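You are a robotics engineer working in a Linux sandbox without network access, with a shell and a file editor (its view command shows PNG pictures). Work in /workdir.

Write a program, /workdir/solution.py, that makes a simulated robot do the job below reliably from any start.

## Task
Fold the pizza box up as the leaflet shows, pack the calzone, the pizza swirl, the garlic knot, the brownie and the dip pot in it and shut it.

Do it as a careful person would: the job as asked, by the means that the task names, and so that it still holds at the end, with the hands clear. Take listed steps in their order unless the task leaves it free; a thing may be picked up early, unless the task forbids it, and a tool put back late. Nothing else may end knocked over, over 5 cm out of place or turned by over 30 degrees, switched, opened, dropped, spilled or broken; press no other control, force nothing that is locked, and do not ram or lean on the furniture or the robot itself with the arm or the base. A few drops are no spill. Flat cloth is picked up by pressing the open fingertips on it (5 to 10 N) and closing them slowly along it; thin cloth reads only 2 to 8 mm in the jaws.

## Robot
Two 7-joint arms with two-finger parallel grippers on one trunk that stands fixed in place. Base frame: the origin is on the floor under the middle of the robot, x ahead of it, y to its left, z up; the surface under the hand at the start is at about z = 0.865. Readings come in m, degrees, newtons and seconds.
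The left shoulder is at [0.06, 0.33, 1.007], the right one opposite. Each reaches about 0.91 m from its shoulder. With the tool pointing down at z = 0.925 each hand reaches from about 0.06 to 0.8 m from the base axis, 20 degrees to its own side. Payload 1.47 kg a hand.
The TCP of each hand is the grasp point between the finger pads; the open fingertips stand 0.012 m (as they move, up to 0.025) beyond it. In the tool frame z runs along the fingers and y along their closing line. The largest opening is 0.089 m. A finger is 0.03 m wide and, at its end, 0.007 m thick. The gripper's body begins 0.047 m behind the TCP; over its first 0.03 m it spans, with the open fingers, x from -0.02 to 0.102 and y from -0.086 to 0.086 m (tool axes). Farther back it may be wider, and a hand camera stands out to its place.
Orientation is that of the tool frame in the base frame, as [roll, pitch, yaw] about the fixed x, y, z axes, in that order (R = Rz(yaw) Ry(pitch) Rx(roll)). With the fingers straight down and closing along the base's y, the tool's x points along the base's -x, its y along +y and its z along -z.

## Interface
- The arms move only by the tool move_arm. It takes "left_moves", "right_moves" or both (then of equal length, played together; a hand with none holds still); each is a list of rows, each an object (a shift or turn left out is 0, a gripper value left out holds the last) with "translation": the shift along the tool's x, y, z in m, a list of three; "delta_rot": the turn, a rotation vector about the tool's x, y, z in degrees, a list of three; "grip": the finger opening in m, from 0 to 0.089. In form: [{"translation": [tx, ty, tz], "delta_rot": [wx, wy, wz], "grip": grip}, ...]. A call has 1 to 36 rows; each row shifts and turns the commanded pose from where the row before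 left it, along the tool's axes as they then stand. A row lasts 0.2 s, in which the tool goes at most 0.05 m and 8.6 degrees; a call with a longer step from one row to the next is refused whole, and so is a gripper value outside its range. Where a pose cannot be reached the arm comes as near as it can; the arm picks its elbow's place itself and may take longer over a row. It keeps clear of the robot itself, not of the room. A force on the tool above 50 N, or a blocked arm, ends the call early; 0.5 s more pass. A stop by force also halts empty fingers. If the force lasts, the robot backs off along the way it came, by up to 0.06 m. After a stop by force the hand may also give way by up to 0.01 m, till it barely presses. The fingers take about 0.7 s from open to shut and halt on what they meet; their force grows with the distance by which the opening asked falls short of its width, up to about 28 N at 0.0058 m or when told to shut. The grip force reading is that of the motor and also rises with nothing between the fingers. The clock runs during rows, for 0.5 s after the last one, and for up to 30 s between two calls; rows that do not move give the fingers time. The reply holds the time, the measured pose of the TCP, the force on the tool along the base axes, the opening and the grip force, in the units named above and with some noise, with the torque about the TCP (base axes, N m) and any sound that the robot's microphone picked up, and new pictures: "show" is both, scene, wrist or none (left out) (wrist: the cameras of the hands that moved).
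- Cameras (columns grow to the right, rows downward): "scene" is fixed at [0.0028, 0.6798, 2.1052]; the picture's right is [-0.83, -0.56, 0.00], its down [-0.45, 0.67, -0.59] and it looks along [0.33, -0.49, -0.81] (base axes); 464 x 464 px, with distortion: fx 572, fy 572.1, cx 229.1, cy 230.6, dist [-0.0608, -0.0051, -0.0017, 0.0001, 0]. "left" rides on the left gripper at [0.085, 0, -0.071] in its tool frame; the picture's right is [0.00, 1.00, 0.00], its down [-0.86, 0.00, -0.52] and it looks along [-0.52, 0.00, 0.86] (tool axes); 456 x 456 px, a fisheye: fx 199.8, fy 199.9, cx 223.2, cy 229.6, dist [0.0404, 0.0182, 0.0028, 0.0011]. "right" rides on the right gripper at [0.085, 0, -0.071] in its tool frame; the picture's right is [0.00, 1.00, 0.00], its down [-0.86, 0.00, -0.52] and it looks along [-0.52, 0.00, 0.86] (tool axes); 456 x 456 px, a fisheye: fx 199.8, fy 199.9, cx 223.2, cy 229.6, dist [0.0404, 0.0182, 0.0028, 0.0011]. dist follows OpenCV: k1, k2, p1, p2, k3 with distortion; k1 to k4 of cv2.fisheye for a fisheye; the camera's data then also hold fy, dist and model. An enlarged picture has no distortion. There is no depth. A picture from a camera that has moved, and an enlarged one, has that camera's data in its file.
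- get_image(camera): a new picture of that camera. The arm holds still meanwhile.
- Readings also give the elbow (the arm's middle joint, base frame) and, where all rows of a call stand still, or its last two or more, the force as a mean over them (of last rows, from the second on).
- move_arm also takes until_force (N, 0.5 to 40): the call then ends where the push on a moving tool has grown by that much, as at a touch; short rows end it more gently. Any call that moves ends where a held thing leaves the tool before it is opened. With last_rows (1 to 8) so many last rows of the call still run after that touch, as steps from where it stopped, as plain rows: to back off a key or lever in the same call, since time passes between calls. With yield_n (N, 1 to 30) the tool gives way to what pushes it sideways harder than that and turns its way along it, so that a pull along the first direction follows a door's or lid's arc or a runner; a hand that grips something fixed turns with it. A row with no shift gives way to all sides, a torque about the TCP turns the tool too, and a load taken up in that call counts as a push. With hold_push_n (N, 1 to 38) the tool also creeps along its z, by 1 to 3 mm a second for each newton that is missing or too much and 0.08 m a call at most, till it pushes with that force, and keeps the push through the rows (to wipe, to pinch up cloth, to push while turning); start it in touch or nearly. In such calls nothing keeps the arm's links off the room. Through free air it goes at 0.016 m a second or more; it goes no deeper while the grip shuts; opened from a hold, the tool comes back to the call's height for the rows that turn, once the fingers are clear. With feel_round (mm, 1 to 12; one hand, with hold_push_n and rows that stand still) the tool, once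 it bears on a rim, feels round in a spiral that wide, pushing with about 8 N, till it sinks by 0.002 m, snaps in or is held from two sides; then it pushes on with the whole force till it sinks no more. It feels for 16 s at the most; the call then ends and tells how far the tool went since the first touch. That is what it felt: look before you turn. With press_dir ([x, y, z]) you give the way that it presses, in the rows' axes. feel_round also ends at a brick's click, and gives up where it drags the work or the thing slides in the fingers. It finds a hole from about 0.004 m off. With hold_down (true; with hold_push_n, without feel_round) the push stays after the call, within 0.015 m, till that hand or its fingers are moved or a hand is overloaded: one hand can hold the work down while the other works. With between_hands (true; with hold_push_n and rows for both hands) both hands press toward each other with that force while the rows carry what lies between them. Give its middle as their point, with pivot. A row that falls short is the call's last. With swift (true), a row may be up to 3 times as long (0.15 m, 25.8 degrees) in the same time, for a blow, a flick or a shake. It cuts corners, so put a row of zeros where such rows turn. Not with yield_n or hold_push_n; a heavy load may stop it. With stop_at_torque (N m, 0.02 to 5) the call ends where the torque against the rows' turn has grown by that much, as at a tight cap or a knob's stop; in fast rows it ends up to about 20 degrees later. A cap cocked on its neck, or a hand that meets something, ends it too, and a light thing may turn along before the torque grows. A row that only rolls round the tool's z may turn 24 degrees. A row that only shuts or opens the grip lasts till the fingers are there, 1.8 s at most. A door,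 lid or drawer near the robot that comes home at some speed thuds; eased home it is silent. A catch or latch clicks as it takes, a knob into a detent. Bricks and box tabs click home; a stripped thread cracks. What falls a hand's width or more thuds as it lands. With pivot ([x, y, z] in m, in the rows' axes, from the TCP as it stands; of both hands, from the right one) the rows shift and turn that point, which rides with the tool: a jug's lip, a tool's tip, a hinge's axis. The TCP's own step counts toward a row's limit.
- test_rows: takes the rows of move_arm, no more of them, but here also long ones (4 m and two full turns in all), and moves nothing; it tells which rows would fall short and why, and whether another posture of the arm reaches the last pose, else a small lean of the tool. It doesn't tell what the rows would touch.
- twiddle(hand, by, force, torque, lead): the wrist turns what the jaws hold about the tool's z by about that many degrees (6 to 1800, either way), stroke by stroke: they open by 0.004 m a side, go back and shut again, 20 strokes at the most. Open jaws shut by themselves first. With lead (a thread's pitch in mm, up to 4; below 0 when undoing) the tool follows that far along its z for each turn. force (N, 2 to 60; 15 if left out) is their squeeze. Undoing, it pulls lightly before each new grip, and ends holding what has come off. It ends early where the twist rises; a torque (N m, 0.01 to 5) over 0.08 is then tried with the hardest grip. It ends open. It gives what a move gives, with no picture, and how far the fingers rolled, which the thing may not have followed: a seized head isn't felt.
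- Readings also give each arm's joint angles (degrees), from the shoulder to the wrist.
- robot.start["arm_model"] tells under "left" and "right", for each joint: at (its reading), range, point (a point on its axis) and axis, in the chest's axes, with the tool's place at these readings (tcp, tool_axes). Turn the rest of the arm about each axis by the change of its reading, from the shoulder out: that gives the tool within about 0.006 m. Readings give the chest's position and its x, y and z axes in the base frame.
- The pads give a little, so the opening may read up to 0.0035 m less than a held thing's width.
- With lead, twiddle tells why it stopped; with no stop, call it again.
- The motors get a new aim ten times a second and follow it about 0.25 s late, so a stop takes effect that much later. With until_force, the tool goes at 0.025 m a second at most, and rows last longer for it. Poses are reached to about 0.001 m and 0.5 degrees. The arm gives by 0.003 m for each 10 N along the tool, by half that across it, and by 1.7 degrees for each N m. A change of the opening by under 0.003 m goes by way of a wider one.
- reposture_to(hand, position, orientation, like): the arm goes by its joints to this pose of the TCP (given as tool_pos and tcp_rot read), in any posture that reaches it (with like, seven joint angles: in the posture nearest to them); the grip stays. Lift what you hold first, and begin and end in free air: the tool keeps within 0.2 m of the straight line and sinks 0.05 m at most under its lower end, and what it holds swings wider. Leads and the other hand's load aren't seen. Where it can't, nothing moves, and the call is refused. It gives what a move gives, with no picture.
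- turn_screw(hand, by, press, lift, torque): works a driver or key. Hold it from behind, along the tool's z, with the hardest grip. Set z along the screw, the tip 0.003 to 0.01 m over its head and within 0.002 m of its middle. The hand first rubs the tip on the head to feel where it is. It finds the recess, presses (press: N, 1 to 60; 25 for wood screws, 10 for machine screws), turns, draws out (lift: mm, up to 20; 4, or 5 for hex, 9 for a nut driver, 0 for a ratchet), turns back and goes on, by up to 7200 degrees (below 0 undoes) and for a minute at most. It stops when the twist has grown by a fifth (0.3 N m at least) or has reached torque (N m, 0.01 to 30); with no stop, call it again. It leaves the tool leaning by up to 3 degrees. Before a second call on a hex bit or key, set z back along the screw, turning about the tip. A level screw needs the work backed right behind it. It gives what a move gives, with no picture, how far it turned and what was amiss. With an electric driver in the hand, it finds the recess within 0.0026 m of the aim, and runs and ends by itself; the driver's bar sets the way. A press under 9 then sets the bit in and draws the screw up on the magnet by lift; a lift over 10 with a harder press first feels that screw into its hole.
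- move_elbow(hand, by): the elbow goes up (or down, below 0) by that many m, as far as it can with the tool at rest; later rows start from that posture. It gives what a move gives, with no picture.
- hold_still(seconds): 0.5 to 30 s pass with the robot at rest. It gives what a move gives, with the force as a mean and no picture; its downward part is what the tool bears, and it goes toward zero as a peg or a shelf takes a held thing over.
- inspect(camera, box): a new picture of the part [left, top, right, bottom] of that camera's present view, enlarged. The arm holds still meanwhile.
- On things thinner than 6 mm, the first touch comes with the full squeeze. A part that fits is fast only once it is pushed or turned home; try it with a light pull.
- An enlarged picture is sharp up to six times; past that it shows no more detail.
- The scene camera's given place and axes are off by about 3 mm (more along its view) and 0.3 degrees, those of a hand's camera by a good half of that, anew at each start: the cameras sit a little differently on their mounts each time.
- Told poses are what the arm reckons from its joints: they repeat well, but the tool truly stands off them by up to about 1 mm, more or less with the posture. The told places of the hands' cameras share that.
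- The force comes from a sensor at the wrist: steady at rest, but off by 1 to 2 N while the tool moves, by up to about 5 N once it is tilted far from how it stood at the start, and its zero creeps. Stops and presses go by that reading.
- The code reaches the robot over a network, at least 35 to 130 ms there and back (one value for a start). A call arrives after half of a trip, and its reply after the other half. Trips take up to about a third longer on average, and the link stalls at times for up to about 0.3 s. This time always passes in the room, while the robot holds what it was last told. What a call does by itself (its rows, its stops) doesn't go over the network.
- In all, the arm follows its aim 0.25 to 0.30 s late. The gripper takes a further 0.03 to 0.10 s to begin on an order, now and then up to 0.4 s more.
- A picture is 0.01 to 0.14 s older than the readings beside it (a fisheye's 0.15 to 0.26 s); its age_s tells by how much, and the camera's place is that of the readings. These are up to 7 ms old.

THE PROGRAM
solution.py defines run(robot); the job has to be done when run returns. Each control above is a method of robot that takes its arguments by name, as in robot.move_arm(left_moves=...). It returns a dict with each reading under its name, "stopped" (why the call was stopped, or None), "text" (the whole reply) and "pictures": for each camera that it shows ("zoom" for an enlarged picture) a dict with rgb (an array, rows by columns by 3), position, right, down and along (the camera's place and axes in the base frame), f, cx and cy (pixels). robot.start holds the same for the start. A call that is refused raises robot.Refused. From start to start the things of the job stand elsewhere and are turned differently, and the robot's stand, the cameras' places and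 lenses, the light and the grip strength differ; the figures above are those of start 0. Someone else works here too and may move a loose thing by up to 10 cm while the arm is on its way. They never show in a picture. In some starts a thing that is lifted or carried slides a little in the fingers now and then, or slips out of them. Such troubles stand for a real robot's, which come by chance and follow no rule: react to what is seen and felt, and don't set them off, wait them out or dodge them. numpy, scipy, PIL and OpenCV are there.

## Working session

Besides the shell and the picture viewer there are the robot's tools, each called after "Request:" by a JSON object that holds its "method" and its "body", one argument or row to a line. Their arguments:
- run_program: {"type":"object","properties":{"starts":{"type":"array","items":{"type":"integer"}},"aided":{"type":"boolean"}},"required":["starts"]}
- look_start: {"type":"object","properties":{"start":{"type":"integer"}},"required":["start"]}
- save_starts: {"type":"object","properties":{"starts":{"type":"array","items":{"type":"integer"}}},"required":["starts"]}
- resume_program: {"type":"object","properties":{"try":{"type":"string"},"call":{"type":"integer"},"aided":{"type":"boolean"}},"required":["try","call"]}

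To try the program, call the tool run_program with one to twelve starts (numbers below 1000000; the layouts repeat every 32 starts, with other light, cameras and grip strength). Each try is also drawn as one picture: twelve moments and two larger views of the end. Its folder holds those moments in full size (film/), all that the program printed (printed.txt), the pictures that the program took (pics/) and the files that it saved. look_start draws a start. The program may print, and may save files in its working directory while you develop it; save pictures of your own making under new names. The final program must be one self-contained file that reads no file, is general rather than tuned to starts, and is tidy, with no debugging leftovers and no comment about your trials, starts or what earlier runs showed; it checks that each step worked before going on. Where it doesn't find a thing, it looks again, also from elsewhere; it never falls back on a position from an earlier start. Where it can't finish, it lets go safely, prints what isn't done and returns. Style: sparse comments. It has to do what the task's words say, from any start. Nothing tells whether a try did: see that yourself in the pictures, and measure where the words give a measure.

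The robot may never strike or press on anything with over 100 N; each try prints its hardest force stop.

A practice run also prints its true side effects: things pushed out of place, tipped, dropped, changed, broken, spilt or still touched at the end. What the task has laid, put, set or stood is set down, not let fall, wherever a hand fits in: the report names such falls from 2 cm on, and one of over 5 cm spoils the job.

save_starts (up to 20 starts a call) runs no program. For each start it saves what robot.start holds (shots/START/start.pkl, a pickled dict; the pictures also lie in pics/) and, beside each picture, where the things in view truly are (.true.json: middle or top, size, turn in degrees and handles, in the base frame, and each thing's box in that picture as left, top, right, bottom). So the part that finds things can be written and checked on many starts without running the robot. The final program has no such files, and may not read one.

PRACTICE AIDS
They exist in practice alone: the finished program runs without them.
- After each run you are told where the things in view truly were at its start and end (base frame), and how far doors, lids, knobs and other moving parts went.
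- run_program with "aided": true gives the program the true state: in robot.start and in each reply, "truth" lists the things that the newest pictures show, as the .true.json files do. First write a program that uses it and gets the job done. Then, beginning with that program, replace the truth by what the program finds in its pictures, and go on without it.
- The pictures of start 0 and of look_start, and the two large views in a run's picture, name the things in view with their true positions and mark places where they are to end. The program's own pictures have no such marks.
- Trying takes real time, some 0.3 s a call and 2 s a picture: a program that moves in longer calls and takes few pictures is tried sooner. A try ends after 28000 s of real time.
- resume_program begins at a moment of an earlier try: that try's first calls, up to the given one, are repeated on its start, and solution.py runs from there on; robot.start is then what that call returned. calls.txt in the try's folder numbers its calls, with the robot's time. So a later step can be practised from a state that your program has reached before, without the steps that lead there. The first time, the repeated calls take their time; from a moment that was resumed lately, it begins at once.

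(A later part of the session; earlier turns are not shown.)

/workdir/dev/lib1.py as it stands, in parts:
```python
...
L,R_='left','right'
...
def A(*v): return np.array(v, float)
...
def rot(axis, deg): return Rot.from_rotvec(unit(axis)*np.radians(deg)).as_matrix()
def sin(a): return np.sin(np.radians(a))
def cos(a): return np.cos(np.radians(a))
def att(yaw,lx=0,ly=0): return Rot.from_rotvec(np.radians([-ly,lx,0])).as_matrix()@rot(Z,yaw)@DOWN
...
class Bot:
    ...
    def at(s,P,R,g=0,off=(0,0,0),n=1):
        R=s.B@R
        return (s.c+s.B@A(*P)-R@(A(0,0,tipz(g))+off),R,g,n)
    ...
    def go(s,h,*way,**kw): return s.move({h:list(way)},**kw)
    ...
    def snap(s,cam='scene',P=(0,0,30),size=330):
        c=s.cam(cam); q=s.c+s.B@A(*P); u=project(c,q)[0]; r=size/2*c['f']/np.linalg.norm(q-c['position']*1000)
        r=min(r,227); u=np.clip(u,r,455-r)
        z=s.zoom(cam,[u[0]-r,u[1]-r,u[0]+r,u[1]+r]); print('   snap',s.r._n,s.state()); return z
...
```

Request:
{"method": "resume_program", "body": {
  "try": "035_start0",
  "call": 155,
  "aided": true
}}

```text
start 0: the program ran to its end; ended at 455 s after 22 calls; force stops 0; side effects: pizza lid is still touched; picture: runs/036_start0/film.png
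truly, at the start (base frame, m): pizza box middle [0.454, -0.167, 0.866], turned -86.0 degrees; calzone middle [0.4, 0.377, 0.888], turned 11.0 degrees; pizza box inside top [0.456, -0.167, 0.868], turned -86.0 degrees; pizza swirl middle [0.459, 0.229, 0.886], turned -79.0 degrees; garlic knot middle [0.377, 0.221, 0.888], turned -79.0 degrees; brownie middle [0.368, 0.299, 0.887], turned -79.0 degrees; dip pot middle [0.45, 0.308, 0.888], turned -79.0 degrees; serving board middle [0.408, 0.303, 0.871], turned -83.0 degrees; pizza box left side middle [0.446, -0.056, 0.866], turned to 0.0 degrees (shut 90.0, open 0.0); pizza box left front ear middle [0.329, -0.065, 0.866], turned to -0.0 degrees (shut 90.0, open 0.0); pizza box front wall middle [0.339, -0.175, 0.866], turned to -0.0 degrees (shut 90.0, open 0.0); pizza box wall top middle [0.311, -0.177, 0.866], turned to -0.0 degrees (shut 90.0, open 0.0); pizza box inner wall middle [0.285, -0.179, 0.866], turned to -0.0 degrees (shut 90.0, open 0.0); pizza box left back ear middle [0.561, -0.048, 0.866], turned to 0.0 degrees (shut 90.0, open 0.0); pizza box back wall middle [0.57, -0.159, 0.866], turned to -0.0 degrees (shut 90.0, open 0.0); slice of bread middle [0.645, 0.24, 0.893], turned -80.0 degrees
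truly, at the end (base frame, m): pizza box middle [0.293, -0.141, 0.867], turned -109.0 degrees; calzone middle [0.4, 0.377, 0.888], turned 11.0 degrees; pizza box inside top [0.295, -0.142, 0.869], turned -109.0 degrees; pizza swirl middle [0.459, 0.229, 0.886], turned -79.0 degrees; garlic knot middle [0.377, 0.221, 0.888], turned -79.0 degrees; brownie middle [0.368, 0.299, 0.887], turned -79.0 degrees; dip pot middle [0.45, 0.308, 0.888], turned -79.0 degrees; pizza box lid middle [0.4, -0.187, 1.012], turned to 20.6 degrees (shut 90.0, open 0.0); pizza box left lid wing middle [0.409, -0.103, 1.021], turned to 88.1 degrees (shut 90.0, open 0.0); pizza box right lid wing middle [0.355, -0.259, 1.012], turned to 88.3 degrees (shut 90.0, open 0.0); pizza box back wall middle [0.388, -0.176, 0.904], turned to 56.4 degrees (shut 90.0, open 0.0); pizza box wall top middle [0.203, -0.112, 0.9], turned to 84.1 degrees (shut 90.0, open 0.0); pizza box lid flap middle [0.389, -0.189, 1.112], turned to 49.9 degrees (shut 90.0, open 0.0); pizza box inner wall middle [0.21, -0.113, 0.878], turned to 95.0 degrees (shut 90.0, open 0.0); pizza box left side middle [0.317, -0.059, 0.896], turned to 90.2 degrees (shut 90.0, open 0.0); pizza box front wall middle [0.204, -0.111, 0.876], turned to 89.4 degrees (shut 90.0, open 0.0)
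truly, parts that move: pizza box left side turns from 90 (shut) to 0 (open) degrees: 0 at the start, 0 to 90.3 on the way, 90.2 at the end; pizza box left front ear turns from 90 (shut) to 0 (open) degrees: -0 at the start, -0 to -0 on the way, -0 at the end; pizza box front wall turns from 90 (shut) to 0 (open) degrees: -0 at the start, -0 to 89.7 on the way, 89.4 at the end; pizza box wall top turns from 90 (shut) to 0 (open) degrees: -0 at the start, -0 to 84.4 on the way, 84.1 at the end; pizza box inner wall turns from 90 (shut) to 0 (open) degrees: -0 at the start, -0 to 96.1 on the way, 95 at the end; pizza box left back ear turns from 90 (shut) to 0 (open) degrees: 0 at the start, 0 to 89.6 on the way, 89.6 at the end; pizza box back wall turns from 90 (shut) to 0 (open) degrees: -0 at the start, -0 to 73.2 on the way, 56.4 at the end; pizza box right lid wing turns from 90 (shut) to 0 (open) degrees: 88.5 at the start, 88.3 to 88.5 on the way, 88.3 at the end
#3 t415 ready l (-150,34,74) e(0,-1,-2) F(0,-1,0) g0 Ls90 RB89 fw89 wt84 iw95 lid29 Lw88 Rw88 fl50 box-45,4,0 y-5 t0 d204(55) ry-330
#4 t417 down r (26,-36,99) e(0,-1,0) F(1,0,0) g0 Ls90 RB89 fw89 wt84 iw95 bw73 lid26 Lw88 Rw88 box-95,21,0 y-14 t0 d219(54) ry-330
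#5 t418 slide r (62,-35,70) e(1,0,0) F(0,0,0) g0 Ls90 Rs90 fw89 wt84 iw95 bw63 lid23 Lw88 Rw88 box-104,26,1 y-16 t0 d223(52) ry-330
   snap 6 Ls90 Rs90 fw89 wt84 iw95 bw63 lid23 Lw88 Rw88 box-104,26,1 y-16 t0 d223(52) ry-330
#7 t420 -108 l (-123,34,76) e(0,0,-2) F(0,0,0) g0 Ls90 Rs90 fw89 wt84 iw95 bw63 lid23 Lw88 Rw88 box-104,26,1 y-16 t0 d217(52) ry-330
#8 t421 -104 l (-118,34,74) e(1,0,-2) F(0,0,0) g0 Ls90 Rs90 fw89 wt84 iw95 bw63 lid23 Lw88 Rw88 box-104,26,1 y-16 t0 d216(52) ry-330
#9 t422 -97 l (-111,34,67) e(1,0,-1) F(0,0,0) g0 Ls90 Rs90 fw89 wt84 iw95 bw63 lid23 Lw88 Rw88 box-104,26,1 y-16 t0 d211(54) ry-330
#10 t423 -88 l (-102,35,59) e(1,0,-2) F(-1,0,0) g0 Ls90 Rs90 LB90 fw89 wt84 iw95 bw63 lid23 Rw88 box-104,26,1 y-16 t0 d207(54) ry-330
#11 t425 -76 l (-91,34,50) e(0,0,-2) F(0,0,0) g0 Ls90 Rs90 LB90 fw89 wt84 iw95 bw63 lid23 Rw88 box-104,26,1 y-16 t0 d200(54) ry-330
#12 t426 out r (31,-36,76) e(0,0,0) F(0,0,0) g0 Ls90 Rs90 LB90 RB89 wt84 iw95 bw63 lid22 Rw88 box-110,29,3 y-17 t8 d177(55) ry-330
#13 t428 12 r (29,-36,68) e(0,-1,-1) F(0,0,0) g0 Ls90 Rs90 LB90 RB89 wt84 iw95 bw62 lid22 Rw88 box-113,30,2 y-18 t8 d176(54) ry-330
#14 t429 6 r (28,-36,60) e(0,-1,0) F(0,0,0) g0 Ls90 Rs90 LB90 RB89 wt84 iw95 bw62 lid22 Rw88 box-115,31,2 y-18 t8 d174(54) ry-330
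#15 t430 0 r (27,-35,51) e(0,0,0) F(0,0,0) g0 Ls90 Rs90 LB90 RB89 wt84 iw95 bw60 lid21 Lw88 box-119,33,1 y-19 t8 d171(54) ry-330
#16 t432 L off l (-145,34,116) e(0,0,-2) F(0,0,0) g0 LB90 RB89 fw89 wt84 iw95 bw60 lid21 Lw88 Rw88 box-120,33,1 y-19 t9 d191(52) ry-330
#17 t433 press r (27,-36,50) e(0,0,0) F(0,0,0) g0 LB90 RB89 fw89 wt84 iw95 bw59 lid21 Lw88 Rw88 box-121,35,1 y-19 t8 d191(52) ry-330
#19 t444 R off r (35,-36,112) e(0,-1,0) F(0,0,0) g0 Ls90 fw89 wt84 iw95 bw56 lid21 Lw88 Rw88 fl50 box-121,35,1 y-19 t10 d211(52) ry-330
   snap 22 Ls90 fw89 wt84 iw95 bw56 lid21 Lw88 Rw88 fl50 box-122,35,1 y-19 t10 d211(52) ry-330
   snap 23 Ls90 fw89 wt84 iw95 bw56 lid21 Lw88 Rw88 fl50 box-122,35,1 y-19 t10 d211(52) ry-330
```

```bash
cd /workdir; ./last 0 200 3 500 3
```

```text
runs/036_start0
```

View /workdir/view/a.png

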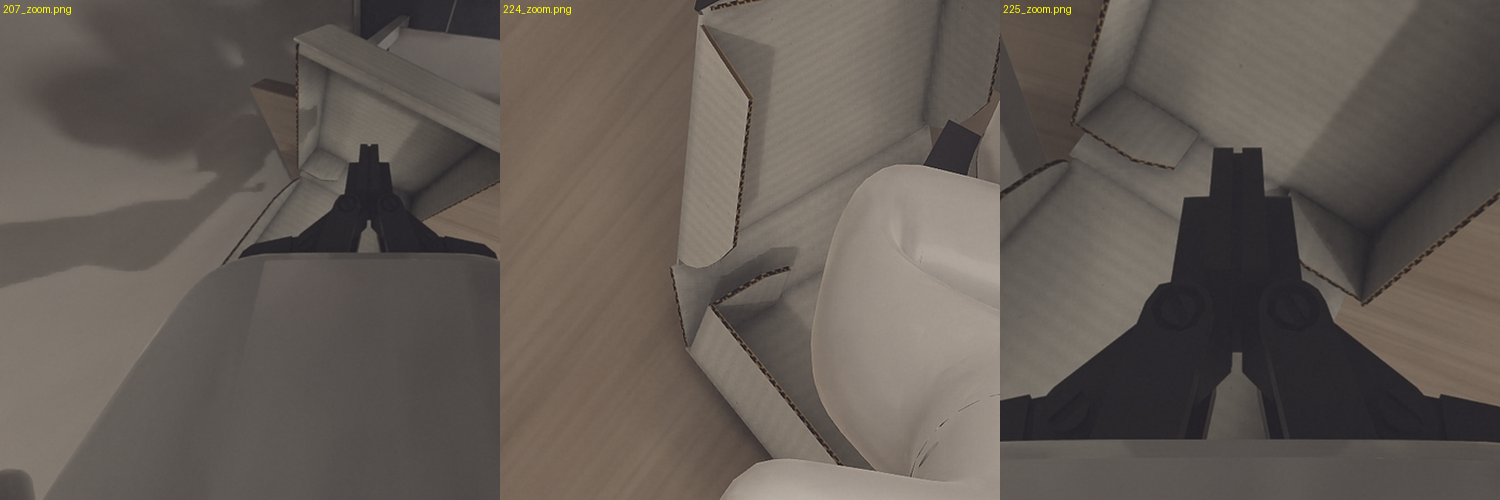

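```bash
cd /workdir
cat > dev/e3.py <<'EOF'
def run(robot):
    b=Bot(robot,(A(417,-167,865),rot(Z,4)))
    wall=lambda z,g,n=1: b.at((-88.2,45+(z-30)*.7,z),att(270,0,35),g,n=n)
    R=att(-180,0,-10); y=-20
    top=lambda t,d,n=2: b.at((91.6-d*cos(t)+1.5*sin(t),y,50.2+d*sin(t)+1.5*cos(t)),R,0,(-15.2,0,0),n)
    b.go(R_,*[top(t,140,1) for t in range(55,125,10)],log='back')
    E=lambda x,z,n=3,lx=-25: b.at((x,0,z),att(0,lx,0),70,(-15.2,0,0),n)
    b.go(L,wall(30,30,3),wall(65,30,3),b.at((-150,90,80),att(270,0,25),0),b.at((-150,40,80),att(0,-15,15),70),E(-110,35),E(-93.5,35),log='ready')
    b.go(R_,*[top(t,140,1) for t in range(115,85,-10)],top(85,110),top(70,105),log='70')
    b.go(R_,top(60,100),top(50,95),top(42,90),top(36,85),top(30,80),log='down')
    b.go(R_,top(25,65,3),top(20,50,3),log='slide'); b.snap(P=(-40,0,70),size=250)
    b.go(L,E(-125,40),E(-125,80,3,-10),log='raise')
    for x,z in((-108,80),(-104,78),(-97,71),(-88,63),(-76,55)): b.go(L,E(x,z,3,-10),log=x)
    b.go(R_,top(24,70,3),top(18,80,3),log='out')
    for t in(12,6,0): b.go(R_,top(t,80,3),log=t)
    b.go(L,E(-110,60),E(-130,120),log='L off')
    b.go(R_,top(-1.5,80,3),log='press'); b.r.hold_still(seconds=8)
    b.go(R_,top(10,80,6),top(40,95,3),log='R off'); b.r.hold_still(seconds=10); b.snap(size=260); b.snap(L,size=260)
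EOF
./mk dev/lib1.py dev/steps.py dev/e3.py
```

```text
(no output)
```

Request:
{"method": "resume_program", "body": {
  "try": "035_start0",
  "call": 155,
  "aided": true
}}

```text
start 0: the program ran to its end; ended at 463 s after 25 calls; force stops 0; side effects: none; picture: runs/037_start0/film.png
truly, at the start (base frame, m): pizza box middle [0.454, -0.167, 0.866], turned -86.0 degrees; calzone middle [0.4, 0.377, 0.888], turned 11.0 degrees; pizza box inside top [0.456, -0.167, 0.868], turned -86.0 degrees; pizza swirl middle [0.459, 0.229, 0.886], turned -79.0 degrees; garlic knot middle [0.377, 0.221, 0.888], turned -79.0 degrees; brownie middle [0.368, 0.299, 0.887], turned -79.0 degrees; dip pot middle [0.45, 0.308, 0.888], turned -79.0 degrees; serving board middle [0.408, 0.303, 0.871], turned -83.0 degrees; pizza box left side middle [0.446, -0.056, 0.866], turned to 0.0 degrees (shut 90.0, open 0.0); pizza box left front ear middle [0.329, -0.065, 0.866], turned to -0.0 degrees (shut 90.0, open 0.0); pizza box front wall middle [0.339, -0.175, 0.866], turned to -0.0 degrees (shut 90.0, open 0.0); pizza box wall top middle [0.311, -0.177, 0.866], turned to -0.0 degrees (shut 90.0, open 0.0); pizza box inner wall middle [0.285, -0.179, 0.866], turned to -0.0 degrees (shut 90.0, open 0.0); pizza box left back ear middle [0.561, -0.048, 0.866], turned to 0.0 degrees (shut 90.0, open 0.0); pizza box back wall middle [0.57, -0.159, 0.866], turned to -0.0 degrees (shut 90.0, open 0.0); slice of bread middle [0.645, 0.24, 0.893], turned -80.0 degrees
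truly, at the end (base frame, m): pizza box middle [0.42, -0.166, 0.866], turned -86.0 degrees; calzone middle [0.4, 0.377, 0.888], turned 11.0 degrees; pizza swirl middle [0.459, 0.229, 0.886], turned -79.0 degrees; garlic knot middle [0.377, 0.221, 0.888], turned -79.0 degrees; brownie middle [0.368, 0.299, 0.887], turned -79.0 degrees; dip pot middle [0.45, 0.308, 0.888], turned -79.0 degrees; pizza box lid middle [0.428, -0.166, 0.913], turned to 93.4 degrees (shut 90.0, open 0.0); pizza box wall top middle [0.332, -0.172, 0.915], turned to 84.1 degrees (shut 90.0, open 0.0); pizza box front wall middle [0.329, -0.172, 0.891], turned to 89.4 degrees (shut 90.0, open 0.0); pizza box right lid wing middle [0.43, -0.248, 0.894], turned to 88.2 degrees (shut 90.0, open 0.0); pizza box inner wall middle [0.336, -0.172, 0.892], turned to 95.0 degrees (shut 90.0, open 0.0); pizza box lid flap middle [0.34, -0.172, 0.892], turned to 86.3 degrees (shut 90.0, open 0.0); pizza box back wall middle [0.513, -0.16, 0.891], turned to 87.4 degrees (shut 90.0, open 0.0); pizza box right back ear middle [0.513, -0.22, 0.89], turned to 89.4 degrees (shut 90.0, open 0.0); pizza box right side middle [0.426, -0.252, 0.891], turned to 90.3 degrees (shut 90.0, open 0.0); pizza box left front ear middle [0.328, -0.115, 0.89], turned to 89.6 degrees (shut 90.0, open 0.0)
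truly, parts that move: pizza box left side turns from 90 (shut) to 0 (open) degrees: 0 at the start, 0 to 90.2 on the way, 90.2 at the end; pizza box left front ear turns from 90 (shut) to 0 (open) degrees: -0 at the start, -0 to 89.6 on the way, 89.6 at the end; pizza box front wall turns from 90 (shut) to 0 (open) degrees: -0 at the start, -0 to 89.7 on the way, 89.4 at the end; pizza box wall top turns from 90 (shut) to 0 (open) degrees: -0 at the start, -0 to 84.4 on the way, 84.1 at the end; pizza box inner wall turns from 90 (shut) to 0 (open) degrees: -0 at the start, -0 to 95 on the way, 95 at the end; pizza box left back ear turns from 90 (shut) to 0 (open) degrees: 0 at the start, 0 to 90 on the way, 89.4 at the end; pizza box back wall turns from 90 (shut) to 0 (open) degrees: -0 at the start, -0 to 90.5 on the way, 87.4 at the end; pizza box lid flap turns from 90 (shut) to 0 (open) degrees: 50 at the start, 49.9 to 99.7 on the way, 86.3 at the end
6,0,28) e(1,0,0) F(0,-1,0) g70 Ls90 Rs90 LF90 fw89 wt84 bw59 lid20 Lw88 Rw88 fl50 box1,-0,0 y4 t0 d187(40) ry-338
#5 t420 70 r (73,-20,149) e(0,0,-1) F(0,0,0) g0 Ls90 Rs90 LF90 fw89 wt84 bw85 lid27 Lw88 Rw88 fl50 box1,-0,1 y4 t0 d175(42) ry-330
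#6 t422 down r (39,-21,92) e(1,-1,0) F(0,0,2) g0 Rs90 LF90 RB90 fw89 wt84 bw90 lid59 Lw88 Rw88 fl50 box1,-0,0 y4 t0 d142(42) ry-330
#7 t424 slide r (60,-21,70) e(0,-1,1) F(-1,0,2) g0 Rs90 LF90 LB90 RB90 fw89 wt84 bw90 lid68 Rw88 fl50 box1,-0,0 y4 t0 d144(42) ry-330
   snap 9 Rs90 LF90 LB90 RB90 fw89 wt84 bw90 lid68 Rw88 fl50 box1,-0,0 y4 t0 d144(42) ry-330
#10 t426 raise l (-140,0,78) e(0,0,0) F(0,0,0) g70 Rs90 LF90 LB90 RB90 fw89 wt84 bw90 lid69 Rw88 fl50 box1,-0,0 y4 t0 d103(42) ry-330
#11 t427 -108 l (-122,0,77) e(1,0,0) F(0,0,0) g70 Rs90 LF90 LB90 RB90 fw89 wt84 bw90 lid69 Rw88 fl50 box1,-0,0 y4 t0 d97(42) ry-330
#12 t429 -104 l (-118,0,75) e(1,0,0) F(0,-1,0) g70 Rs90 LF90 LB90 RB90 fw89 wt84 bw90 lid69 Rw88 fl50 box1,-0,0 y4 t0 d96(42) ry-330
#13 t430 -97 l (-111,0,68) e(1,0,0) F(-2,-1,0) g70 Rs90 LF90 LB90 RB90 fw89 wt84 bw90 lid69 Rw88 fl64 box1,1,0 y4 t0 d95(42) ry-330
#14 t431 -88 l (-102,0,60) e(1,0,0) F(-3,-1,0) g70 Rs90 LF90 LB90 RB90 fw89 wt84 bw90 lid69 Rw88 fl81 box1,1,0 y4 t0 d95(42) ry-330
#15 t432 -76 l (-90,0,52) e(1,0,0) F(-3,0,0) g70 Rs90 LF90 LB90 RB90 fw89 wt84 bw90 lid70 Rw88 fl100 box1,1,0 y4 t0 d96(42) ry-330
#16 t434 out r (34,-21,81) e(2,-1,4) F(4,0,6) g0 Rs90 LF90 RB90 fw89 wt84 bw90 lid68 Lw88 Rw88 fl92 box4,1,0 y4 t0 d87(42) ry-330
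#17 t435 12 r (31,-21,74) e(2,-1,5) F(2,0,9) g0 Rs90 LF90 RB90 fw89 wt84 bw90 lid74 Lw88 Rw88 fl100 box4,1,0 y4 t0 d85(42) ry-330
#18 t436 6 r (29,-21,63) e(2,-1,3) F(3,1,6) g0 Rs90 LF90 RB90 fw89 wt84 bw90 lid81 Lw88 Rw88 fl99 box4,1,0 y4 t0 d83(42) ry-330
#19 t438 0 r (29,-21,56) e(2,-1,4) F(3,-1,6) g0 Rs90 LF90 RB89 fw89 wt84 bw87 lid90 Lw88 Rw88 fl89 box4,1,0 y4 t0 d82(42) ry-330
#20 t440 L off l (-143,0,114) e(1,0,0) F(0,0,0) g70 Rs90 LB89 RB89 fw89 wt84 bw87 lid93 Lw88 Rw88 fl87 box3,1,0 y4 t0 d100(52) ry-330
#21 t441 press r (27,-20,51) e(1,0,1) F(0,0,2) g0 Rs90 LB89 RB89 fw89 wt84 bw87 lid93 Lw88 Rw88 fl87 box3,1,0 y4 t0 d100(52) ry-330
#23 t452 R off r (35,-20,112) e(0,0,0) F(0,0,0) g0 Rs90 LF90 LB89 RB89 fw89 wt84 bw87 lid93 Rw88 fl86 box3,1,0 y4 t0 d107(42) ry-330
   snap 25 Rs90 LF90 RB89 fw89 wt84 iw95 bw87 lid93 Rw88 fl86 box3,1,0 y4 t0 d107(42) ry-330
   snap 26 Rs90 LF90 RB89 fw89 wt84 iw95 bw87 lid93 Rw88 fl86 box3,1,0 y4 t0 d107(42) ry-330
```

```bash
cd /workdir; ./last 0 200 3 500 3
```

```text
runs/037_start0
```

View /workdir/view/a.png

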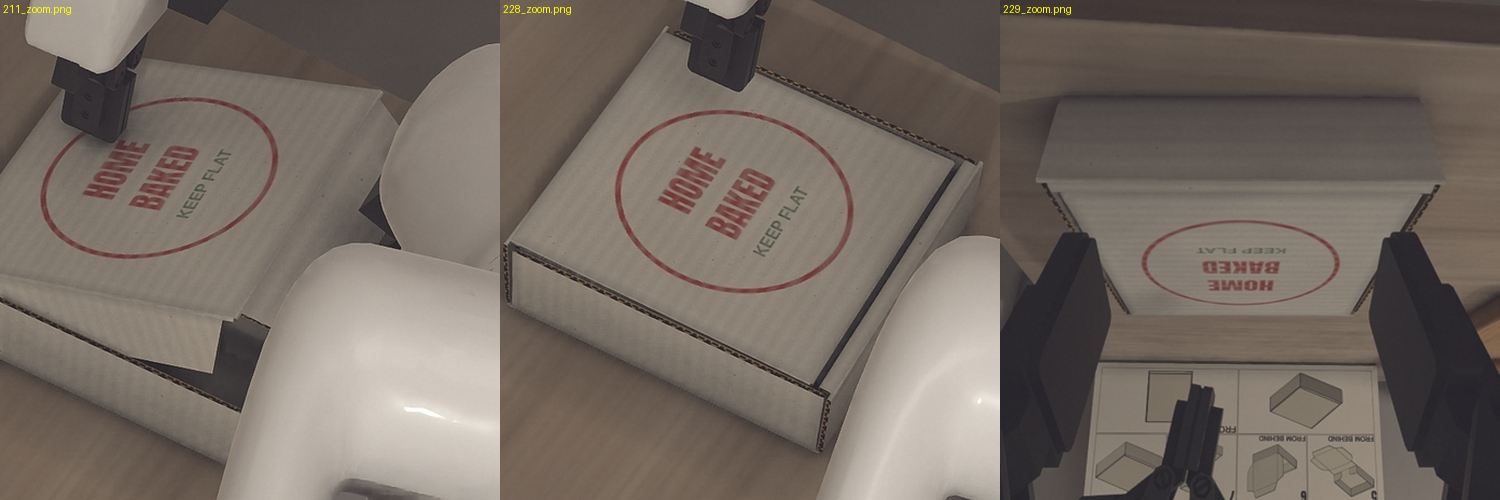

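```bash
cd /workdir; ls; ls runs | tail -5
```

```text
__pycache__
dev
last
mk
pics
runs
shots
solution.py
start0
tools
view
033_start0
034_start0
035_start0
036_start0
037_start0
```

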